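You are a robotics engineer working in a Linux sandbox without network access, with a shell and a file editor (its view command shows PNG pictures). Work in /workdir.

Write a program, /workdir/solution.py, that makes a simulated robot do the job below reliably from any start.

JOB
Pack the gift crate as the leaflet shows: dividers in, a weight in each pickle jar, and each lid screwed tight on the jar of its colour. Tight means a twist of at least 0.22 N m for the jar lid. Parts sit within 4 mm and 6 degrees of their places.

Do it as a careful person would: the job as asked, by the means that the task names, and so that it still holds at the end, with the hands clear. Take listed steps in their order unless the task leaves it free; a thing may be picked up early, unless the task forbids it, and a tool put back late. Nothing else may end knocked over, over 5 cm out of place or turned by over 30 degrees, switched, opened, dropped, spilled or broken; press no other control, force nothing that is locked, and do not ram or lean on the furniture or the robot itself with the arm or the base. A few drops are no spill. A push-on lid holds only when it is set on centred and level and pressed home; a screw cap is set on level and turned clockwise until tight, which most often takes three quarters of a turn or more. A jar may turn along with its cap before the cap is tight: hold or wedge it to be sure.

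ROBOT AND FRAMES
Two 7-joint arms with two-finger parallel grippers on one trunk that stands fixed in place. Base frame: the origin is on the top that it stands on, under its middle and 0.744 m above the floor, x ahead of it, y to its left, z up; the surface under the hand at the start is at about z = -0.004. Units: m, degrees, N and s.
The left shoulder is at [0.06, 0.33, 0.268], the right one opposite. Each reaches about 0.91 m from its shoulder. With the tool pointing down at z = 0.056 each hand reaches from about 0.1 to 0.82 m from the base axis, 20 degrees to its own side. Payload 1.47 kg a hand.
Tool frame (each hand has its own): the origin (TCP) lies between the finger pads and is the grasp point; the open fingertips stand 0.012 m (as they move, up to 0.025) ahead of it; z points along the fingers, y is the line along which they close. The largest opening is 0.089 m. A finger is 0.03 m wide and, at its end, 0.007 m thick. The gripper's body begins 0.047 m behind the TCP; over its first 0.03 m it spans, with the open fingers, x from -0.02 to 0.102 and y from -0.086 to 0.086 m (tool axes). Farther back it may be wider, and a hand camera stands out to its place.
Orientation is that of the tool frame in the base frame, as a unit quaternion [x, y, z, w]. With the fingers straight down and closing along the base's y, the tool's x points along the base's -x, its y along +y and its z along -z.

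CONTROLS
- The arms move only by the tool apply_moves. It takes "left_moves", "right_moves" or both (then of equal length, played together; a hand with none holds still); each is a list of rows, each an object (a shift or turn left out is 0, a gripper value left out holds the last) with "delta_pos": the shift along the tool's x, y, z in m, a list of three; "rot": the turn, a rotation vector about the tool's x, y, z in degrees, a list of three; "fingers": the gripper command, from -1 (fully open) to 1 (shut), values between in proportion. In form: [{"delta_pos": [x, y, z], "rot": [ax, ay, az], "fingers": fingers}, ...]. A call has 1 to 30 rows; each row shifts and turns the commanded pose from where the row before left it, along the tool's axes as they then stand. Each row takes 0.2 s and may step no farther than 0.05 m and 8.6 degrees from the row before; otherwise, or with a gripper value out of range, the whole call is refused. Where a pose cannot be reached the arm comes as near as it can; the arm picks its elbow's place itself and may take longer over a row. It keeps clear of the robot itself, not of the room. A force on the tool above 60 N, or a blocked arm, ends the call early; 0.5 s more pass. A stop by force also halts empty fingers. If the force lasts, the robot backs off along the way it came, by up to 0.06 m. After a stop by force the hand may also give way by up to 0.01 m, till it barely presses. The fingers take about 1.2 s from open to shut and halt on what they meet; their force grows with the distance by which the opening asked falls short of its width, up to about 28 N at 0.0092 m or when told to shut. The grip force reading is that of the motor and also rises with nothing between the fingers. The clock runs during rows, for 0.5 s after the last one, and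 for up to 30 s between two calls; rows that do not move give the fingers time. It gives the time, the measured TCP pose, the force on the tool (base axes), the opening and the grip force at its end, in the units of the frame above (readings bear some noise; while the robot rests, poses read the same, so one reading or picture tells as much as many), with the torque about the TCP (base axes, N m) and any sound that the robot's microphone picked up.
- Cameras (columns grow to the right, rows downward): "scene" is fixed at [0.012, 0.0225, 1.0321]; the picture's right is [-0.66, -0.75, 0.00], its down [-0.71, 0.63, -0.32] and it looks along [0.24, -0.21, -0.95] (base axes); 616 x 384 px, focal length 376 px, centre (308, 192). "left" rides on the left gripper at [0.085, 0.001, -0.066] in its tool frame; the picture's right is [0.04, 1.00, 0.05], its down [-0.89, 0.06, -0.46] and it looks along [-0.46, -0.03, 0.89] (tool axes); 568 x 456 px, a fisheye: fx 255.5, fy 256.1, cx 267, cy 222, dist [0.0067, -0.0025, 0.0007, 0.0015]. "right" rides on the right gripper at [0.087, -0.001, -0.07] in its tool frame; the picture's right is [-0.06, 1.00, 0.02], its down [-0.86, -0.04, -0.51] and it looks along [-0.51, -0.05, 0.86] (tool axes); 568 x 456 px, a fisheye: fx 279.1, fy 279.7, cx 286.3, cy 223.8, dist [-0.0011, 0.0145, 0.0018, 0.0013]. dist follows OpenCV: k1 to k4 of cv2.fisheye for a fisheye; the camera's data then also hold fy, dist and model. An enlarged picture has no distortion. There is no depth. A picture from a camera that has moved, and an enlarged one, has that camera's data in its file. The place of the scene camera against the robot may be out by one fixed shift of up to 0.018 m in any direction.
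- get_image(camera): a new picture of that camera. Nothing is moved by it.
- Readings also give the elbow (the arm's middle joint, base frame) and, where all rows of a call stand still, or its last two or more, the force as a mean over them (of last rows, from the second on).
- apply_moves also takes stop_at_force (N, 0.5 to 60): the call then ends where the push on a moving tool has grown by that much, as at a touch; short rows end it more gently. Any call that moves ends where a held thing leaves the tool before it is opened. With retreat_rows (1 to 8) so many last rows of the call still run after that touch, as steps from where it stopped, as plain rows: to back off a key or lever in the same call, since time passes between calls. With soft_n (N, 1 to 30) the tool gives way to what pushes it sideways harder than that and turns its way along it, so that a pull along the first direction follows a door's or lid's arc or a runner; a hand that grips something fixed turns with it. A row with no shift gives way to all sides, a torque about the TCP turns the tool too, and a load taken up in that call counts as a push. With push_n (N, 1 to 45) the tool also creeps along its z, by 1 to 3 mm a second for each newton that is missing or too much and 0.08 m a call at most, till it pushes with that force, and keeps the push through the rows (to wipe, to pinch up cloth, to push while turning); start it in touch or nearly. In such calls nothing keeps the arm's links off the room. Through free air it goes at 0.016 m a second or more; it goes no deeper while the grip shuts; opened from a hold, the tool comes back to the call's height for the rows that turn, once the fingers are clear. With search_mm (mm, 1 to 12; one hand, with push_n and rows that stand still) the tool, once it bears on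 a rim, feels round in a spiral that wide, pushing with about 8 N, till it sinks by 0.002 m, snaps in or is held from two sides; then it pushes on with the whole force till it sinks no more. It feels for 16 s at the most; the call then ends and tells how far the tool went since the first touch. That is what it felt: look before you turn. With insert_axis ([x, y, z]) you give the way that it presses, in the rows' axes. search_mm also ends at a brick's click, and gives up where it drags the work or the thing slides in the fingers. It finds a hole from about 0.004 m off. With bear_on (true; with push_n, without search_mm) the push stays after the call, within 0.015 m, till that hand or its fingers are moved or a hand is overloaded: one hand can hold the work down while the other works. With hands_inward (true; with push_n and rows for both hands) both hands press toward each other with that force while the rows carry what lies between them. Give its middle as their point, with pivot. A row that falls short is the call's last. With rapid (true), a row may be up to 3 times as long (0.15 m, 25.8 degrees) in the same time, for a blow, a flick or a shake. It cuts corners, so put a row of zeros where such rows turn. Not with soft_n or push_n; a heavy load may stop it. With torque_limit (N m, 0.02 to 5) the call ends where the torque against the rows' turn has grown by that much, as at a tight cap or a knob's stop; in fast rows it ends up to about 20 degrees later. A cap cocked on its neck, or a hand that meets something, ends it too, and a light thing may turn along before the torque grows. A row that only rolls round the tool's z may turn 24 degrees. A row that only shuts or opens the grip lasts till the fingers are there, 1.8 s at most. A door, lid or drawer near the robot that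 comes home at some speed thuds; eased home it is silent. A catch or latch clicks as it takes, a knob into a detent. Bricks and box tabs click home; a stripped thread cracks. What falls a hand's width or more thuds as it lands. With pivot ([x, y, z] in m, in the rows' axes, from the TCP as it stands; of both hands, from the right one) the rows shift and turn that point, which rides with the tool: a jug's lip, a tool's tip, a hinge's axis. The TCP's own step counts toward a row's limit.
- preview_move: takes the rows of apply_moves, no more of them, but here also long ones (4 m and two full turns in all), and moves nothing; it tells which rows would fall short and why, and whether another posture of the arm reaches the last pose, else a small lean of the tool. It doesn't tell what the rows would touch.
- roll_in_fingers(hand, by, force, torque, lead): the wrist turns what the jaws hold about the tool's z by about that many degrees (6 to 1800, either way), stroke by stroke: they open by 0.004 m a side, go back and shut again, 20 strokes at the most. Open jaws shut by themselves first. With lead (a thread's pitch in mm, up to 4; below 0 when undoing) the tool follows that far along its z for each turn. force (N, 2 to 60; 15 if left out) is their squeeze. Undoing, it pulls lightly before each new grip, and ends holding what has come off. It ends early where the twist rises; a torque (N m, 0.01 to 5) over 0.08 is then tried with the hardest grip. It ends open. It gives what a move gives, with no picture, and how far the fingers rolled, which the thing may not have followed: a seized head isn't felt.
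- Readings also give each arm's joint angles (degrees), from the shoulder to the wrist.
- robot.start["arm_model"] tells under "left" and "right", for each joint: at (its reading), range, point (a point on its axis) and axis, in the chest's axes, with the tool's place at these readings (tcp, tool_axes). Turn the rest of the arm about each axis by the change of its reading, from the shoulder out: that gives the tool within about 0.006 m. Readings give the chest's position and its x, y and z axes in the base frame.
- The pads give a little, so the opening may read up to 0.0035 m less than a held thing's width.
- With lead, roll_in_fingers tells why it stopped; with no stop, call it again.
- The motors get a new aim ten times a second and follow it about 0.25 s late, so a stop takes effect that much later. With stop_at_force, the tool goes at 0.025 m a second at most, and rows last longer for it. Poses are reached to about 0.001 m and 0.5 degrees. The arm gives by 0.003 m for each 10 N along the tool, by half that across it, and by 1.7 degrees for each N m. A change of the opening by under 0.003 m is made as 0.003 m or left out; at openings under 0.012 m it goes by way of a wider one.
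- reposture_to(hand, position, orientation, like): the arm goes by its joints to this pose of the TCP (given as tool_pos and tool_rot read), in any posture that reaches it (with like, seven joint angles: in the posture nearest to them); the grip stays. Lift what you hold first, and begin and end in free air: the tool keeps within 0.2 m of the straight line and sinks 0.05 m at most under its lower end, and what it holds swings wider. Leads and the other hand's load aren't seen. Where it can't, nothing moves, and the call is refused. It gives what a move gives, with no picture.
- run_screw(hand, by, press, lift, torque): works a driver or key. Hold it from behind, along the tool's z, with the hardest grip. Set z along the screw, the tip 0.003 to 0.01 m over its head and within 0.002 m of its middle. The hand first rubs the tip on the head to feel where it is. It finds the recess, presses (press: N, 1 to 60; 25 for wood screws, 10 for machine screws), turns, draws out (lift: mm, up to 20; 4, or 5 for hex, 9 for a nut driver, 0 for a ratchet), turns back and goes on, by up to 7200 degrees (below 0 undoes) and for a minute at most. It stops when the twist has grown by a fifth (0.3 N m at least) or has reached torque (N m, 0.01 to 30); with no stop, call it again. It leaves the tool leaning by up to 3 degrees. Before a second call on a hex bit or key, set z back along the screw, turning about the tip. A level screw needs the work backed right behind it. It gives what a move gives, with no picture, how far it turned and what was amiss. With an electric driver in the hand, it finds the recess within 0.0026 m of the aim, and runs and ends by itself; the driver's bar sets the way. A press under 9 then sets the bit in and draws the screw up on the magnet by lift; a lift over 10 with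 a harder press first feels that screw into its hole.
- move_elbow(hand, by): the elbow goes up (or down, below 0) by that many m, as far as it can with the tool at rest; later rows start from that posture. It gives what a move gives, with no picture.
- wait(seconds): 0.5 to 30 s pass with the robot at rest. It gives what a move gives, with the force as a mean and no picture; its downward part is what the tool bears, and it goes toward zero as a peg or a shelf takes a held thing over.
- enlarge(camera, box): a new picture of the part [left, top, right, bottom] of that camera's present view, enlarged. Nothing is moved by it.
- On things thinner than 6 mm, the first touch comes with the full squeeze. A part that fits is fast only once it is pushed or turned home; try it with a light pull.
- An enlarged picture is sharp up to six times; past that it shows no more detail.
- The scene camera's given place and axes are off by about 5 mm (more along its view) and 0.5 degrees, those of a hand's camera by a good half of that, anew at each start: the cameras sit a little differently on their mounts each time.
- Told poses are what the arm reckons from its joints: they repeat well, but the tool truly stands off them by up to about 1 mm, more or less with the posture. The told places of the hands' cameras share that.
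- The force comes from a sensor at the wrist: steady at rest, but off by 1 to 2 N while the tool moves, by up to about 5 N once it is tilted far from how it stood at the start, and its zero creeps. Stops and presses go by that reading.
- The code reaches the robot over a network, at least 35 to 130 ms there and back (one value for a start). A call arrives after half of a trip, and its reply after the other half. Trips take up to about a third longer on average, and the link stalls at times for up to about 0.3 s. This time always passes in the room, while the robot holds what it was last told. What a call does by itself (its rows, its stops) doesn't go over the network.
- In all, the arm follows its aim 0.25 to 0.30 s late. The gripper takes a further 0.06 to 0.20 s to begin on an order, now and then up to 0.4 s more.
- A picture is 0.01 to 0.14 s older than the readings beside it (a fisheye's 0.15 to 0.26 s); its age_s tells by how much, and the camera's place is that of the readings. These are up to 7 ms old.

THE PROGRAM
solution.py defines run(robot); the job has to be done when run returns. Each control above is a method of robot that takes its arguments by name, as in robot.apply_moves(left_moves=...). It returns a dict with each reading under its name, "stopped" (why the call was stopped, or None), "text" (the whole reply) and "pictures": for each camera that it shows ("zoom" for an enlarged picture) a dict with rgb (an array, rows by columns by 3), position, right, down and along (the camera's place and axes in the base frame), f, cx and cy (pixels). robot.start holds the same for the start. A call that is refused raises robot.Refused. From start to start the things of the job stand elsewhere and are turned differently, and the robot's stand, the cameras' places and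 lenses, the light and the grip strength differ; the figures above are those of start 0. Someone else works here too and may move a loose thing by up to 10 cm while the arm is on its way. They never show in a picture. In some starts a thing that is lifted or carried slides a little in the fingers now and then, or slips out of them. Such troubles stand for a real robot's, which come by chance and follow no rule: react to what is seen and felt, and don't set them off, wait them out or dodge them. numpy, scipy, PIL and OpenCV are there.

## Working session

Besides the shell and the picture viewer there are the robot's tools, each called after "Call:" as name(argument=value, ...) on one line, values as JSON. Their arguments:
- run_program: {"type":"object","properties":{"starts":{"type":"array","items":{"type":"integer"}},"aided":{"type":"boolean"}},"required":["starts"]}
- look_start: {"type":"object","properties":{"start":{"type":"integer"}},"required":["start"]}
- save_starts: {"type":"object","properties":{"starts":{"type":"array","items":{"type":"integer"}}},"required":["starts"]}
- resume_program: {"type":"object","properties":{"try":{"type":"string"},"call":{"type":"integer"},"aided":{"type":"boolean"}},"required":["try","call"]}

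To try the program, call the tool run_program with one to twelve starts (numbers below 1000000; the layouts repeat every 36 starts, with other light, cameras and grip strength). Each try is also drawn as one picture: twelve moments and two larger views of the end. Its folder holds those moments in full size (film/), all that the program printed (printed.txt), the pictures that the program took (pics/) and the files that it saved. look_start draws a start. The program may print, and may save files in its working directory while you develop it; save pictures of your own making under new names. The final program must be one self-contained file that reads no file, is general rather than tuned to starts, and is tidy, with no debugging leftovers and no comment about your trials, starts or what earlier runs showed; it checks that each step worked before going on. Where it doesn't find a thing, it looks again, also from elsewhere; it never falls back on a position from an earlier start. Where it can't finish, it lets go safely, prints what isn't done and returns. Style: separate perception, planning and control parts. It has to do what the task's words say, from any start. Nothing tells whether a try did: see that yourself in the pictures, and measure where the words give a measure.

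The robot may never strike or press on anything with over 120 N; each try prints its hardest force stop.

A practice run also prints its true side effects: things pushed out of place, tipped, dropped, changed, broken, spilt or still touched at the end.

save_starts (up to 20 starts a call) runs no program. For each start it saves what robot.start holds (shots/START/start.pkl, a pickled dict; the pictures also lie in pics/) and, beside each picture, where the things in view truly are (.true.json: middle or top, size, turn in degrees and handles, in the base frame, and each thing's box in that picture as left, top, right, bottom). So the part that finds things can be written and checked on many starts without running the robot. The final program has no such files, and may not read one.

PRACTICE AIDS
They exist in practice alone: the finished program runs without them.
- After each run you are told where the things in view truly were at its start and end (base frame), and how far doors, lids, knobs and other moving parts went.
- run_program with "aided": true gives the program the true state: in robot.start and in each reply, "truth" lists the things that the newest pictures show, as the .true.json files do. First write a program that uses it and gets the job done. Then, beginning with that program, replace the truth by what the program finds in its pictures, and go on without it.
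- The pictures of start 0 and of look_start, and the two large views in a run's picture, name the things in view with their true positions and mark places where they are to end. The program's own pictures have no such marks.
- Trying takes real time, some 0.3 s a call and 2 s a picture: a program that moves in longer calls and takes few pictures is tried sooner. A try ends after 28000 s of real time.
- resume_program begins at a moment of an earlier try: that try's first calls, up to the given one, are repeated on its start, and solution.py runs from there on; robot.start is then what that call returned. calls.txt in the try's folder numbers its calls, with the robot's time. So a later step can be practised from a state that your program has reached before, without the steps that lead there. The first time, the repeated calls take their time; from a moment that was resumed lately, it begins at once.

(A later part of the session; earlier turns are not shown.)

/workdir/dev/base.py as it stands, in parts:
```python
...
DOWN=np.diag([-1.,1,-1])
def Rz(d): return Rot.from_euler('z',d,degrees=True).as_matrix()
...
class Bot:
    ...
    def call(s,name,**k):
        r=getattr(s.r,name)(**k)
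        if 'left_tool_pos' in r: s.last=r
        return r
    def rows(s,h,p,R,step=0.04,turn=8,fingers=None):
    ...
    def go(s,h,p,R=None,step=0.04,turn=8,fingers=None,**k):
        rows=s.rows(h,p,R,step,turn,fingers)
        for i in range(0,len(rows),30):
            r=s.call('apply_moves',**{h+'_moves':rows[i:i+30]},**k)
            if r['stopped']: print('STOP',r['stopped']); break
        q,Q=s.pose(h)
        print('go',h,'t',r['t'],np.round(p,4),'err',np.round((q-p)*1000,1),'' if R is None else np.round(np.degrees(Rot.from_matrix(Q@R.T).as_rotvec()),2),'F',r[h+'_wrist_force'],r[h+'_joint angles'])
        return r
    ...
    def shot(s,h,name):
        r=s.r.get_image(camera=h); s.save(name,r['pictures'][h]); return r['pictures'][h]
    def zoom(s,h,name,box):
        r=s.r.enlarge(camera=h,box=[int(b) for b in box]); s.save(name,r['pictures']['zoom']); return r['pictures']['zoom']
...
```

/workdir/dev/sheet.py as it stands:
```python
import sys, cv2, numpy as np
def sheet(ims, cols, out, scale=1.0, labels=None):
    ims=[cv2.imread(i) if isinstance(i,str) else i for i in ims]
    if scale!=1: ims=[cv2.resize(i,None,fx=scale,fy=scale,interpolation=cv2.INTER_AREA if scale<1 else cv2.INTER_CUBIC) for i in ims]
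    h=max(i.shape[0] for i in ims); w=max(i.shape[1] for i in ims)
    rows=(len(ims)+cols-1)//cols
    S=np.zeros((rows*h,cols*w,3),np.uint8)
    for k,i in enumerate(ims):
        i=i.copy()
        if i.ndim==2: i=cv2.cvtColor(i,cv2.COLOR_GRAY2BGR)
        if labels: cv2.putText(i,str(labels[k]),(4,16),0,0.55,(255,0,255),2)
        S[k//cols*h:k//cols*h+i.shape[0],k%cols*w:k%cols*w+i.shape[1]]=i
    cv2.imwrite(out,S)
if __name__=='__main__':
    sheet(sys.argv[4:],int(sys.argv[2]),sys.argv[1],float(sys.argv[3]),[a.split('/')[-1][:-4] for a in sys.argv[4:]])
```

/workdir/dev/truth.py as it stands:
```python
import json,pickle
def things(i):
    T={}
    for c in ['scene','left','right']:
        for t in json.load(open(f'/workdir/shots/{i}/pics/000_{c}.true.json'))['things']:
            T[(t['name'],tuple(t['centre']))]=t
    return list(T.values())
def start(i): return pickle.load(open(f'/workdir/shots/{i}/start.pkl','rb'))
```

```bash
cd /workdir; head -47 runs/006_start0/printed.txt | cut -c1-170
```

```text
go right t 3.0 [ 0.3  -0.55  0.3 ] err [-0.1 -0.2 -0.7] [ 0.08 -0.24  0.16] F [0.5, 0.3, -0.3] [-50.0, -30.3, 5.8, 133.2, 3.2, 77.0, 44.1]
go left t 6.0 [0.33 0.   0.2 ] err [-0.2 -0.4  0.1] [ 0.16 -0.    0.16] F [0.2, -0.1, 0.0] [34.0, -6.6, 16.4, 128.7, 2.1, 57.7, -40.8]
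a 6.0 [329.8  -0.4 200.1] [0.708, -0.706, -0.001, -0.001] [34.0, -6.6, 16.4, 128.7, 2.1, 57.7, -40.8]
w 7.2 [ 3.300e+02 -3.000e-01  2.002e+02] [-0.706, 0.708, 0.001, 0.001] [34.0, -6.5, 16.3, 128.6, 2.1, 57.8, -41.0]
w 9.8 [ 3.300e+02 -2.000e-01  2.002e+02] [-0.706, 0.708, 0.001, 0.001] [34.0, -6.5, 16.3, 128.6, 2.1, 57.8, -41.0]
zero 10.6 [ 3.300e+02 -2.000e-01  2.002e+02] [-0.706, 0.708, 0.001, 0.001] [34.0, -6.5, 16.3, 128.6, 2.1, 57.8, -41.0]
zero 11.5 [ 3.300e+02 -2.000e-01  2.002e+02] [-0.706, 0.708, 0.001, 0.001] [34.0, -6.5, 16.3, 128.6, 2.1, 57.8, -41.0]
[0.0003, 0, 0] 12.3 [ 3.300e+02 -2.000e-01  2.002e+02] [-0.706, 0.708, 0.001, 0.001] [34.0, -6.5, 16.3, 128.6, 2.1, 57.8, -41.0]
[0.0003, 0, 0] 13.2 [ 3.300e+02 -2.000e-01  2.002e+02] [-0.706, 0.708, 0.001, 0.001] [34.0, -6.5, 16.3, 128.6, 2.1, 57.8, -41.0]
[0.0003, 0, 0] 14.0 [330.   -1.8 200.2] [-0.706, 0.708, 0.001, 0.001] [34.0, -6.3, 16.4, 128.4, 2.0, 57.8, -40.8]
[0.0003, 0, 0] 14.8 [330.   -1.6 200.1] [-0.706, 0.708, 0.001, 0.001] [34.0, -6.3, 16.4, 128.4, 2.0, 57.8, -40.8]
[-0.0003, 0, 0] 15.7 [330.   -1.6 200.1] [-0.706, 0.708, 0.001, 0.001] [34.0, -6.3, 16.4, 128.4, 2.0, 57.8, -40.8]
[-0.0003, 0, 0] 16.5 [329.3  -0.9 200.3] [-0.706, 0.708, 0.001, 0.001] [34.0, -6.5, 16.4, 128.6, 2.1, 57.8, -40.9]
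[-0.0003, 0, 0] 17.4 [ 3.301e+02 -1.000e-01  2.001e+02] [-0.706, 0.708, 0.001, 0.001] [34.0, -6.5, 16.3, 128.6, 2.1, 57.8, -41.0]
[-0.0003, 0, 0] 18.2 [ 3.300e+02 -2.000e-01  2.001e+02] [-0.706, 0.708, 0.001, 0.001] [34.0, -6.5, 16.3, 128.6, 2.1, 57.8, -41.0]
[0, 0.0003, 0] 19.0 [ 3.300e+02 -2.000e-01  2.001e+02] [-0.706, 0.708, 0.001, 0.001] [34.0, -6.5, 16.3, 128.6, 2.1, 57.8, -41.0]
[0, 0.0003, 0] 19.9 [ 3.300e+02 -2.000e-01  2.001e+02] [-0.706, 0.708, 0.001, 0.001] [34.0, -6.5, 16.3, 128.6, 2.1, 57.8, -41.0]
[0, 0.0003, 0] 20.7 [328.4  -0.4 200. ] [-0.706, 0.708, 0.001, 0.001] [34.0, -6.7, 16.4, 128.8, 2.2, 57.7, -40.9]
[0, 0.0003, 0] 21.5 [328.6  -0.4 200.1] [-0.706, 0.708, 0.001, 0.001] [34.0, -6.7, 16.4, 128.8, 2.2, 57.8, -40.9]
[0, -0.0003, 0] 22.4 [328.6  -0.4 200.1] [-0.706, 0.708, 0.001, 0.001] [34.0, -6.7, 16.4, 128.8, 2.2, 57.8, -40.9]
[0, -0.0003, 0] 23.2 [328.6  -0.4 200.1] [-0.706, 0.708, 0.001, 0.001] [34.0, -6.7, 16.4, 128.8, 2.2, 57.8, -40.9]
[0, -0.0003, 0] 24.1 [ 3.3e+02 -1.0e-01  2.0e+02] [-0.706, 0.708, 0.001, 0.001] [33.9, -6.5, 16.3, 128.6, 2.1, 57.8, -41.0]
[0, -0.0003, 0] 24.9 [ 3.299e+02 -1.000e-01  1.999e+02] [-0.706, 0.708, 0.001, 0.001] [34.0, -6.5, 16.3, 128.6, 2.1, 57.8, -41.0]
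[0, 0, 0.01] 25.7 [ 3.297e+02 -2.000e-01  1.902e+02] [-0.706, 0.708, 0.001, 0.001] [34.0, -5.9, 16.4, 129.7, 1.9, 56.1, -40.8]
[0, 0, 0.01] 26.6 [330.   -0.6 179.7] [-0.706, 0.708, 0.001, 0.001] [33.9, -4.9, 16.5, 130.5, 1.7, 54.4, -40.6]
[0, 0, -0.01] 27.4 [3.298e+02 3.000e-01 1.907e+02] [-0.706, 0.708, 0.001, 0.001] [33.9, -6.0, 16.5, 129.7, 1.9, 56.1, -40.9]
[0, 0, -0.01] 28.2 [ 3.304e+02 -3.000e-01  2.002e+02] [-0.706, 0.708, 0.001, 0.001] [33.9, -6.5, 16.4, 128.6, 2.1, 57.7, -41.0]
0.2 29.1 [ 3.302e+02 -2.000e-01  1.997e+02] [-0.706, 0.708, 0.001, 0.001] [33.9, -6.5, 16.4, 128.6, 2.1, 57.7, -41.0]
0.2 29.9 [ 3.303e+02 -2.000e-01  1.998e+02] [-0.703, 0.711, 0.001, 0.001] [33.9, -6.5, 16.4, 128.6, 2.1, 57.7, -41.5]
0.2 30.8 [ 3.303e+02 -2.000e-01  1.997e+02] [-0.703, 0.711, 0.001, 0.001] [33.9, -6.5, 16.4, 128.6, 2.1, 57.7, -41.5]
0.2 31.6 [ 3.303e+02 -2.000e-01  1.997e+02] [-0.703, 0.711, 0.001, 0.001] [33.9, -6.5, 16.4, 128.6, 2.1, 57.7, -41.5]
-0.2 32.4 [ 3.302e+02 -2.000e-01  1.998e+02] [-0.703, 0.711, 0.001, 0.001] [33.9, -6.5, 16.4, 128.6, 2.1, 57.7, -41.5]
-0.2 33.3 [ 3.302e+02 -2.000e-01  1.997e+02] [-0.703, 0.711, 0.001, 0.001] [33.9, -6.5, 16.4, 128.6, 2.1, 57.7, -41.5]
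-0.2 34.1 [ 3.303e+02 -2.000e-01  1.997e+02] [-0.707, 0.707, 0.001, 0.0] [33.9, -6.5, 16.4, 128.6, 2.1, 57.7, -41.0]
-0.2 35.0 [ 3.303e+02 -2.000e-01  1.997e+02] [-0.706, 0.708, 0.001, 0.0] [33.9, -6.5, 16.4, 128.6, 2.1, 57.7, -41.0]
go left t 38.0 [ 0.382 -0.139  0.184] err [-0.3  0.1  0.6] [0.23 0.   0.  ] F [0.0, 0.0, 0.1] [35.4, 22.6, 23.8, 96.6, -10.2, 63.0, -117.7]
go left t 41.7 [ 0.3595 -0.1     0.184 ] err [0.5 0.3 0.1] [-0.26 -0.02  0.  ] F [0.1, 0.1, 0.1] [38.8, 13.0, 17.5, 108.9, -4.5, 58.6, -61.7]
go left t 45.4 [ 0.3145 -0.1     0.184 ] err [-0.2 -0.1 -0.3] [0.06 0.1  0.16] F [0.3, -0.1, 0.2] [45.0, 8.5, 15.0, 114.4, -2.6, 57.4, 1.4]
go left t 49.0 [ 0.292 -0.139  0.184] err [-0.2  0.  -0.5] [ 0.11 -0.23  0.34] F [-0.1, 0.7, -0.1] [52.3, 12.8, 12.4, 108.9, -3.4, 58.6, 66.4]
go left t 52.7 [ 0.3145 -0.178   0.184 ] err [0.  0.1 0.1] [-0.06  0.1   0.1 ] F [-0.2, 0.1, 0.3] [61.4, 20.9, 2.3, 97.1, -0.8, 62.1, 124.0]
go left t 55.6 [ 0.2974 -0.2075  0.1543] err [-0.4 -0.5 -0.2] [-0.26 -0.36  0.12] F [0.1, -0.1, 0.4] [74.4, 41.6, -1.4, 69.5, -17.3, 86.4, 137.3]
go left t 60.9 [ 0.2974 -0.0705  0.1543] err [0.2 0.1 0. ] [-0.04  0.38  0.13] F [0.0, -0.2, 0.1] [65.0, -6.7, -5.9, 147.9, 0.2, 14.0, -0.9]
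go left t 66.2 [ 0.4161 -0.139   0.1543] err [ 0.2 -0.4  0.2] [ 0.22 -0.04 -0.05] F [0.4, -0.4, 0.4] [52.7, 43.4, -11.5, 66.9, 24.3, 89.8, -141.2]
go left t 70.0 [ 0.3595 -0.1     0.274 ] err [-0.4  1.   0.2] [-0.3  -0.17 -0.1 ] F [0.1, -0.2, 0.2] [77.5, 9.4, -24.5, 98.9, 4.1, 72.3, -68.0]
go left t 73.7 [ 0.3094 -0.0912  0.1998] err [ 0.6 -0.5 -0.9] [ 0.45 -0.07  0.36] F [0.0, -0.1, 0.3] [86.0, 15.2, -29.5, 103.3, 6.9, 73.9, -5.5]
go left t 77.3 [ 0.292 -0.139  0.274] err [0.2 0.5 0.2] [-0.11  0.11  0.23] F [0.3, -0.4, 0.1] [92.2, 10.1, -31.3, 98.6, 5.6, 72.8, 59.8]
grip left 0.089 0.0888 0.1 F [0.2, -0.1, 0.2] 79.7
```

```bash
cd /workdir
cat > dev/fit0.py <<'E'
import numpy as np, cv2, pickle
from scipy.spatial.transform import Rotation as Rot
from scipy.optimize import least_squares
np.set_printoptions(suppress=True,linewidth=200,precision=2)
class View:
    def __init__(s,pic):
        s.pic=pic; s.rgb=np.asarray(pic['rgb']); s.img=cv2.GaussianBlur(np.log(s.rgb.astype(np.float32)+25),(0,0),0.8)
        s.R=np.array([pic['right'],pic['down'],pic['along']]).T; s.p=np.array(pic['position'])
    def project(s,P,cal=None):
        d=(P-s.p)@s.R
        f=s.pic['f']
        if cal is not None:
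            d=(d-cal[:3]*1e-3)@Rot.from_rotvec(cal[3:6],degrees=True).as_matrix()
            if len(cal)>6: f=f*(1+cal[6]/100)
        return np.stack([f*d[...,0]/d[...,2]+s.pic['cx']-.5,f*d[...,1]/d[...,2]+s.pic['cy']-.5],-1)
def seg(a,b,n,m=0.1):
    a=np.array(a,float);b=np.array(b,float);t=np.linspace(m,1-m,n)[:,None]
    return np.stack([a+(b-a)*t,a+(b-a)*t+(b-a)/np.linalg.norm(b-a)*0.1],1)
def search(v,uv,L):
    p=uv[:,0]; t=uv[:,1]-p; t/=np.linalg.norm(t,axis=1)[:,None]; n=np.stack([-t[:,1],t[:,0]],1)
    s=np.arange(-L-1,L+1.01,0.5); prof=0
    for o in (-2,-1,0,1,2):
        q=(p[:,None]+n[:,None]*s[None,:,None]+o*t[:,None]).astype(np.float32)
        prof=prof+cv2.remap(v.img,q[...,0],q[...,1],cv2.INTER_LINEAR,borderMode=cv2.BORDER_REPLICATE)/5
    g=np.linalg.norm(prof[:,2:]-prof[:,:-2],axis=2); s=s[1:-1]
    pk=(g[:,1:-1]>=g[:,2:])&(g[:,1:-1]>=g[:,:-2])
    k=np.argmax(pk*g[:,1:-1]*np.exp(-.5*(s[1:-1]/(0.6*L))**2),1)+1; i=np.arange(len(p))
    a,b,c=g[i,k-1],g[i,k],g[i,k+1]; off=s[k]+0.5*np.clip(0.5*(a-c)/(a-2*b+c-1e-9),-1,1)
    H,W=v.img.shape[:2]; ok=(b>0.012)&(p[:,0]>3)&(p[:,1]>3)&(p[:,0]<W-4)&(p[:,1]<H-4)
    return p+n*off[:,None],n,ok*np.minimum(1,b/0.05)
def crate(q):
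    x,y,z,yaw,W,L,w,l,sw,sl,g=q
    S=[]
    for s in (1,-1):
        S+=[seg([s*W/2,-L/2,0],[s*W/2,L/2,0],20,.03),seg([-W/2,s*L/2,0],[W/2,s*L/2,0],20,.03)]
        for r in (1,-1):
            S+=[seg([s*w/2,r*g/2,0],[s*w/2,r*l/2,0],12),seg([r*g/2,s*l/2,0],[r*w/2,s*l/2,0],12)]
            S+=[seg([s*w/2,r*g/2,0],[s*sw/2,r*g/2,0],3,.25),seg([r*g/2,s*l/2,0],[r*g/2,s*sl/2,0],4,.2)]
        S+=[seg([s*sw/2,-g/2,0],[s*sw/2,g/2,0],2,.35),seg([-g/2,s*sl/2,0],[g/2,s*sl/2,0],2,.35)]
    return (np.concatenate(S)@Rot.from_euler('z',yaw,degrees=True).as_matrix().T+[x,y,z])*1e-3
E
cat > dev/t1.py <<'E'
from fit0 import *
from sheet import sheet
ims=[]
for h in ('left','right'):
  V=[View(pickle.load(open(f'../runs/006_start0/{h}{k}.pkl','rb'))) for k in range(11)]
  for nc in (6,7):
    q=np.array([337,-139,50,-6,131,149,108,112,122,135,5.5]+[0]*nc,float)
    for L in (14,10,6,4,3,2,2):
        M=[search(v,v.project(crate(q[:11]),q[11:]),L) for v in V]
        def res(q):
            P=crate(q[:11])[:,0]
            return np.concatenate([((v.project(P,q[11:])-e)*n).sum(1)*w for v,(e,n,w) in zip(V,M)]+[q[11:]*0.01])
        r=least_squares(res,q,loss='cauchy',f_scale=L/4); q=r.x
    print(h,q,np.median(abs(r.fun)))
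    if nc==7: continue
    for v in V:
        d=np.zeros(4)
        for L in (3,2):
            e,n,w=search(v,v.project(crate(q[:11]+np.r_[d,[0]*7]),q[11:]),L)
            r=least_squares(lambda d:((v.project(crate(q[:11]+np.r_[d,[0]*7])[:,0],q[11:])-e)*n).sum(1)*w,d,loss='cauchy',f_scale=.4); d=r.x
        print('   ',d,np.median(abs(r.fun)).round(2))
    for v in (V[1],V[6],V[9]):
        im=v.rgb[...,::-1].copy()
        for u in v.project(crate(q[:11])[:,0],q[11:]): cv2.circle(im,tuple(np.round(u).astype(int)),1,(0,0,255),-1)
        ims.append(im)
sheet(ims,3,'../view/a.png')
E
cd dev; python3 t1.py
```

```text
left [ 336.64 -139.14   49.06   -6.28  130.46  148.16  112.57  112.6   121.96  134.32    5.08    0.44   -1.57   -2.22   -0.38    0.04    0.36] 0.17054981367566863
    [ 0.06 -0.06  0.08 -0.  ] 0.1
    [-0.04 -0.05 -0.19 -0.01] 0.13
    [-0.15  0.08 -0.03 -0.01] 0.1
    [ 0.03  0.09  0.11 -0.01] 0.11
    [0.16 0.13 0.09 0.01] 0.1
    [ 0.    0.03 -0.05 -0.02] 0.12
    [-0.06  0.05  0.13  0.01] 0.08
    [ 0.01 -0.05  0.1   0.03] 0.11
    [ 0.03 -0.06 -0.18  0.02] 0.08
    [-0.01  0.05 -0.06 -0.01] 0.09
    [-0.01 -0.11  0.11  0.01] 0.11
left [ 336.64 -139.14   49.07   -6.28  130.39  148.09  112.51  112.54  121.91  134.26    5.08    0.44   -1.52   -2.29   -0.36    0.04    0.36    0.1 ] 0.1683665968655256
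right [ 337.09 -139.11   49.71   -6.3   130.98  148.82  113.08  113.1   122.57  134.96    5.2    -0.58   -1.44    6.17   -0.05   -0.28    0.26] 0.223374994972421
    [ 0.02  0.11 -0.09 -0.01] 0.12
    [ 0.04 -0.08 -0.11 -0.02] 0.12
    [-0.08  0.06  0.29 -0.03] 0.08
    [-0.18  0.24  0.16 -0.04] 0.16
    [ 0.05  0.02  0.06 -0.  ] 0.13
    [0.01 0.2  0.02 0.01] 0.15
    [-0.02 -0.06 -0.02  0.02] 0.1
    [0.06 0.05 0.16 0.02] 0.1
    [ 0.08 -0.14 -0.    0.  ] 0.13
    [-0.03 -0.07 -0.22 -0.02] 0.09
    [-0.04 -0.08 -0.   -0.01] 0.14
right [ 337.09 -139.1    49.74   -6.28  130.86  148.68  112.98  112.99  122.47  134.83    5.19   -0.59   -1.33    5.97   -0.     -0.27    0.25    0.23] 0.21227667165642436
```

View /workdir/view/a.png

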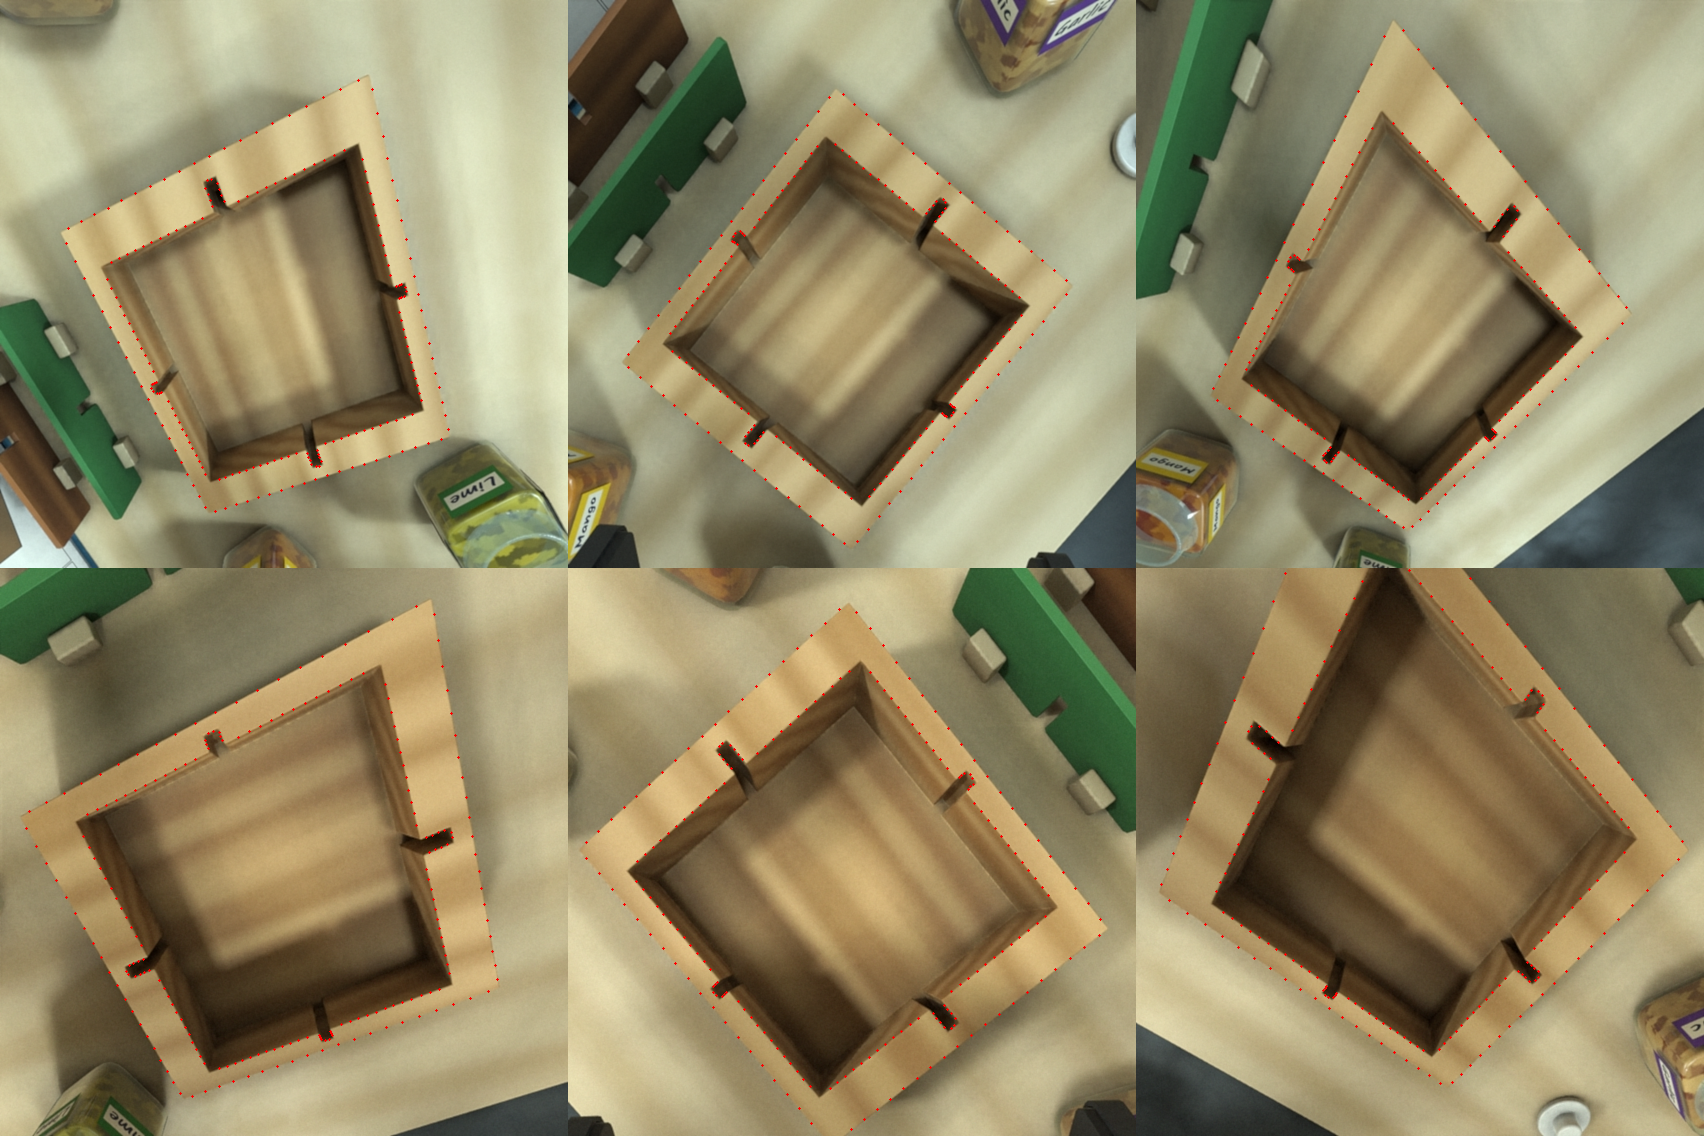

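```bash
cd /workdir
cat > dev/e4.py <<'E'
def run(robot):
    b=Bot(robot)
    T=robot.start['truth']
    g=lambda n:[t for t in T if n in t['name']]
    h='right'
    b.go('left',[0.3,0.4,0.3],Rz(90)@DOWN)
    b.go(h,[0.38,-0.35,0.25],Rz(90)@DOWN)
    for name,t,half,H in [('jar',g('garlic')[0],85,0.2),('lid',g('lid')[1],50,0.2),('weight',g('weight')[1],35,0.2),('div',g('short')[0],110,0.22)]:
        c=np.array(t['centre'])
        for k,(yaw,off) in enumerate([(90,0),(90,0.085),(180,0.085),(270,0.085),(270,0.16),(170,0)]):
            if name=='div' and yaw in (180,170): H=0.27
            R=Rz(yaw)@DOWN
            P=c+[0,0,H]-R@np.array([0.085-off,0,-0.066])
            if name=='weight' and k in(5,): P[0]+=0.06
            b.go(h,P,R); b.call('wait',seconds=0.5)
            p=b.shot(h,f'{name}{k}w'); u=project(p,c)
            b.zoom(h,f'{name}{k}',[u[0]-half,max(0,u[1]-half),u[0]+half,u[1]+half])
    b.go(h,[0.35,-0.33,0.2],Rz(180)@DOWN)
    for x in (0.28,0.24,0.2,0.17):
        r=robot.preview_move(right_moves=b.rows(h,[x,-0.33,0.13],None,step=0.2)); print({k:v for k,v in r.items() if k not in('truth','pictures')})
        b.go(h,[x,-0.33,0.13],Rz(180)@DOWN); print(b.last['right_elbow'])
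        r=robot.preview_move(right_moves=b.rows(h,[x,-0.33,0.035],None,step=0.2)); print(r['text'])
    r=robot.preview_move(right_moves=b.rows(h,[0.85,-0.33,0.035],None,step=0.2)); print(r['text'])
    b.go(h,[0.35,-0.33,0.2],Rz(180)@DOWN); print(b.last['right_elbow'])
    b.go(h,[0.35,-0.1,0.2],Rz(180)@DOWN); print(b.last['right_elbow'])
E
cat dev/base.py dev/e4.py > solution.py
```

```text
(no output)
```

Call:
run_program(starts=[0], aided=true)

```text
start 0: the program ran to its end; ended at 112 s after 114 calls; force stops 0; side effects: none; picture: runs/007_start0/film.png
truly, at the start (base frame, m): long divider middle [0.494, -0.155, 0.029], turned 84.0 degrees; short divider middle [0.451, -0.151, 0.029], turned 84.0 degrees; mango pickle jar middle [0.41, 0.003, 0.047], turned 15.0 degrees; pickle weight middle [0.268, 0.096, 0.016], turned 97.0 degrees; lime pickle jar middle [0.274, 0.002, 0.047], turned 99.0 degrees; pickle weight middle [0.263, -0.3, 0.016], turned 93.0 degrees; garlic pickle jar middle [0.347, -0.31, 0.047], turned -118.0 degrees; pickle weight middle [0.371, 0.151, 0.016], turned 99.0 degrees; chilli pickle jar middle [0.195, -0.318, 0.047], turned 178.0 degrees; pickle weight middle [0.22, -0.455, 0.016], turned -29.0 degrees; jar lid middle [0.275, -0.482, 0.014], turned 68.0 degrees; jar lid middle [0.438, -0.455, 0.014], turned -105.0 degrees; jar lid middle [0.455, 0.21, 0.014], turned 66.0 degrees; jar lid middle [0.358, 0.236, 0.014], turned 155.0 degrees; pickle crate leaflet middle [0.622, -0.168, 0.129], turned -96.0 degrees; gift crate middle [0.337, -0.139, 0.029], turned -96.0 degrees
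truly, at the end (base frame, m): long divider middle [0.494, -0.155, 0.029], turned 84.0 degrees; short divider middle [0.451, -0.151, 0.029], turned 84.0 degrees; mango pickle jar middle [0.41, 0.003, 0.047], turned 15.0 degrees; pickle weight middle [0.268, 0.096, 0.016], turned 97.0 degrees; lime pickle jar middle [0.274, 0.002, 0.047], turned 99.0 degrees; pickle weight middle [0.263, -0.3, 0.016], turned 93.0 degrees; garlic pickle jar middle [0.347, -0.31, 0.047], turned -118.0 degrees; pickle weight middle [0.371, 0.151, 0.016], turned 99.0 degrees; chilli pickle jar middle [0.195, -0.318, 0.047], turned 178.0 degrees; pickle weight middle [0.22, -0.455, 0.016], turned -29.0 degrees; jar lid middle [0.275, -0.482, 0.014], turned 68.0 degrees; jar lid middle [0.438, -0.455, 0.014], turned -105.0 degrees; jar lid middle [0.455, 0.21, 0.014], turned 66.0 degrees; jar lid middle [0.358, 0.236, 0.014], turned 155.0 degrees; gift crate middle [0.337, -0.139, 0.029], turned -96.0 degrees; pickle crate board middle [0.347, -0.14, 0.008], turned -96.0 degrees
[-0.6  0.   0.1] [ 0.34  0.34 -0.11] F [0.1, 0.2, -0.1] [-36.7, -41.4, 32.3, 151.7, 22.8, 67.1, -20.6]
{'stopped': None, 'text': 'every row is in reach', 'every row is in reach': ''}
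go right t 102.2 [ 0.28 -0.33  0.13] err [ 0.2 -0.6  0.5] [-0.34 -0.23 -0.11] F [0.2, -0.2, 0.1] [-28.5, -54.7, 32.1, 170.7, 29.0, 62.4, -22.8]
[-0.1141, -0.204, 0.474]
every row is in reach
{'stopped': None, 'text': 'every row is in reach', 'every row is in reach': ''}
go right t 103.5 [ 0.24 -0.33  0.13] err [ 0.4  0.8 -0.4] [-0.   -0.11  0.46] F [0.1, -0.1, 0.3] [-23.3, -69.1, 27.7, 176.6, 27.2, 72.0, -22.1]
[-0.1669, -0.2061, 0.4159]
every row is in reach
{'stopped': None, 'text': 'every row is in reach', 'every row is in reach': ''}
go right t 105.7 [ 0.2  -0.33  0.13] err [-1.3 -0.2 -0.2] [-0.34  0.11 -0.23] F [-0.1, 0.0, 0.1] [24.8, -90.0, -28.2, 181.1, -28.4, 89.3, 25.5]
[-0.196, -0.4749, 0.3142]
right hand would fall short: row 1 (row 1: joint 2, 4 at its end (1 is at the shoulder); short by 0.06 m and 0.0 degrees; another posture of the arm reaches the last pose)
{'stopped': None, 'text': "right hand would fall short: row 1 (row 1: the arm would meet the robot's body; short by 0.018 m and 0.0 degrees; no clear posture reaches the last pose from here; it does with the tool turned by [-11.0, 11.0, 0.0] degrees about the base axes)", 'right hand would fall short': "row 1 (row 1: the arm would meet the robot's body; short by 0.018 m and 0.0 degrees; no clear posture reaches the last pose from here; it does with the tool turned by [-11.0, 11.0, 0.0] degrees about the base axes)"}
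go right t 107.0 [ 0.17 -0.33  0.13] err [18.9 -0.2  0.4] [ 0.11  0.23 -0.11] F [0.3, -0.3, 0.1] [31.3, -98.7, -33.9, 181.0, -33.5, 98.0, 32.1]
[-0.1778, -0.5092, 0.2669]
right hand would fall short: row 1 (row 1: joint 2, 4 at its end (1 is at the shoulder); short by 0.081 m and 0.0 degrees; no clear posture reaches the last pose from here; it does with the tool turned by [0.0, 15.0, 0.0] degrees about the base axes)
right hand would fall short: row 4 (row 4: the arm is stretched; short by 0.068 m and 0.0 degrees; no clear posture reaches the last pose from here)
go right t 109.0 [ 0.35 -0.33  0.2 ] err [ 0.7 -0.5  0.6] [-0.23  0.   -0.23] F [-0.1, -0.2, 0.2] [57.8, -54.3, -47.9, 149.9, -38.5, 76.8, 35.5]
[-0.0231, -0.5352, 0.4682]
go right t 111.6 [ 0.35 -0.1   0.2 ] err [-1.6 -0.6  0. ] [ 0.11 -0.    0.23] F [0.1, -0.1, 0.0] [85.5, -24.7, -43.4, 139.1, -19.1, 60.7, 54.2]
[0.0889, -0.42, 0.55]
```

```bash
cd /workdir/dev; python3 - <<'E'
from truth import *
import numpy as np
for i in range(36):
    o=''
    for t in things(i):
        if not any(k in t['name'] for k in('jar','weight','divider','gift')): continue
        p=t['centre']; r=sorted([np.hypot(p[0]-.06,p[1]-.33),np.hypot(p[0]-.06,p[1]+.33)])
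        if r[0]<0.225 and r[1]>0.62: o+=f" | {t['name'].split()[-1]} {p[:2]} {r[0]:.3f} {r[1]:.3f}"
    if o: print(i,o)
E
cat > t2.py <<'E'
from fit0 import *
from sheet import sheet
cal=np.array([-0.58,-1.44,6.17,-0.05,-0.28,0.26])
def circ(c,r,n=48):
    a=np.arange(n)*2*np.pi/n; a=np.stack([a,a+0.005],1)
    return (np.stack([np.cos(a)*r,np.sin(a)*r,0*a],-1)+c)*1e-3
def fit(V,model,q,Ls=(12,8,5,3,2)):
    q=np.array(q,float)
    for L in Ls:
        M=[search(v,v.project(model(q),cal),L) for v in V]
        r=least_squares(lambda q:np.concatenate([((v.project(model(q)[:,0],cal)-e)*n).sum(1)*w for v,(e,n,w) in zip(V,M)]),q,loss='cauchy',f_scale=L/4); q=r.x
    print(q,np.median(abs(r.fun)).round(2)); return model(q)
load=lambda n:[View(pickle.load(open(f'../runs/007_start0/{n}{k}.pkl','rb'))) for k in range(6)]
ims=[]
def draw(V,Ms):
    for v in V:
        im=v.rgb[...,::-1].copy()
        for M in Ms:
            for u in v.project(M[:,0],cal): cv2.circle(im,tuple(np.round(u).astype(int)),1,(0,0,255),-1)
        ims.append(im)
C=lambda q:circ(q[:3],q[3])
V=load('jar'); a=fit(V,C,[347,-310,87,21.5],(6,4,3,2)); b=fit(V,C,[347,-310,87,19],(4,3,2)); draw([V[0],V[1],V[3]],[a,b])
V=load('lid'); a=fit(V,C,[438,-455,20.5,24.5]); draw([V[0]],[a])
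V=load('weight'); a=fit(V,C,[263,-300,11,16]);b=fit(V,C,[263,-300,25,7]); draw([V[0],V[1]],[a,b])
sheet(ims,3,'../view/a.png')
E
python3 t2.py
```

```text
0  | weight [0.263, -0.3] 0.205 0.662 | jar [0.195, -0.318] 0.136 0.662 | weight [0.22, -0.455] 0.203 0.801
1  | weight [0.193, -0.387] 0.145 0.729
3  | weight [0.254, -0.306] 0.195 0.665
4  | weight [0.24, -0.368] 0.184 0.721
6  | weight [0.226, -0.344] 0.167 0.694
9  | weight [0.22, 0.282] 0.167 0.633 | weight [0.267, -0.276] 0.214 0.640
10  | weight [0.233, -0.373] 0.178 0.724
11  | jar [0.236, 0.343] 0.176 0.696
14  | weight [0.275, -0.301] 0.217 0.667
15  | weight [0.237, -0.361] 0.180 0.713
16  | weight [0.192, -0.34] 0.132 0.683
17  | jar [0.274, -0.276] 0.221 0.643
18  | weight [0.28, -0.307] 0.221 0.674
20  | lid [0.276, 0.36] 0.218 0.723
22  | weight [0.261, -0.317] 0.201 0.678
23  | weight [0.243, -0.35] 0.184 0.704
24  | weight [0.271, -0.389] 0.219 0.749
27  | weight [0.248, -0.362] 0.191 0.717
31  | weight [0.272, 0.3] 0.214 0.665 | jar [0.208, 0.276] 0.158 0.624
34  | weight [0.226, -0.325] 0.166 0.676 | weight [0.185, -0.464] 0.183 0.804
35  | weight [0.26, -0.263] 0.211 0.626
[ 346.8  -310.05   86.66   20.92] 0.8
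[ 346.87 -310.04   87.11   18.82] 0.65
[ 438.15 -456.05   20.46   24.38] 0.61
[ 262.29 -300.52   10.2    16.32] 0.43
[ 262.52 -300.38   24.89    7.22] 0.55
```

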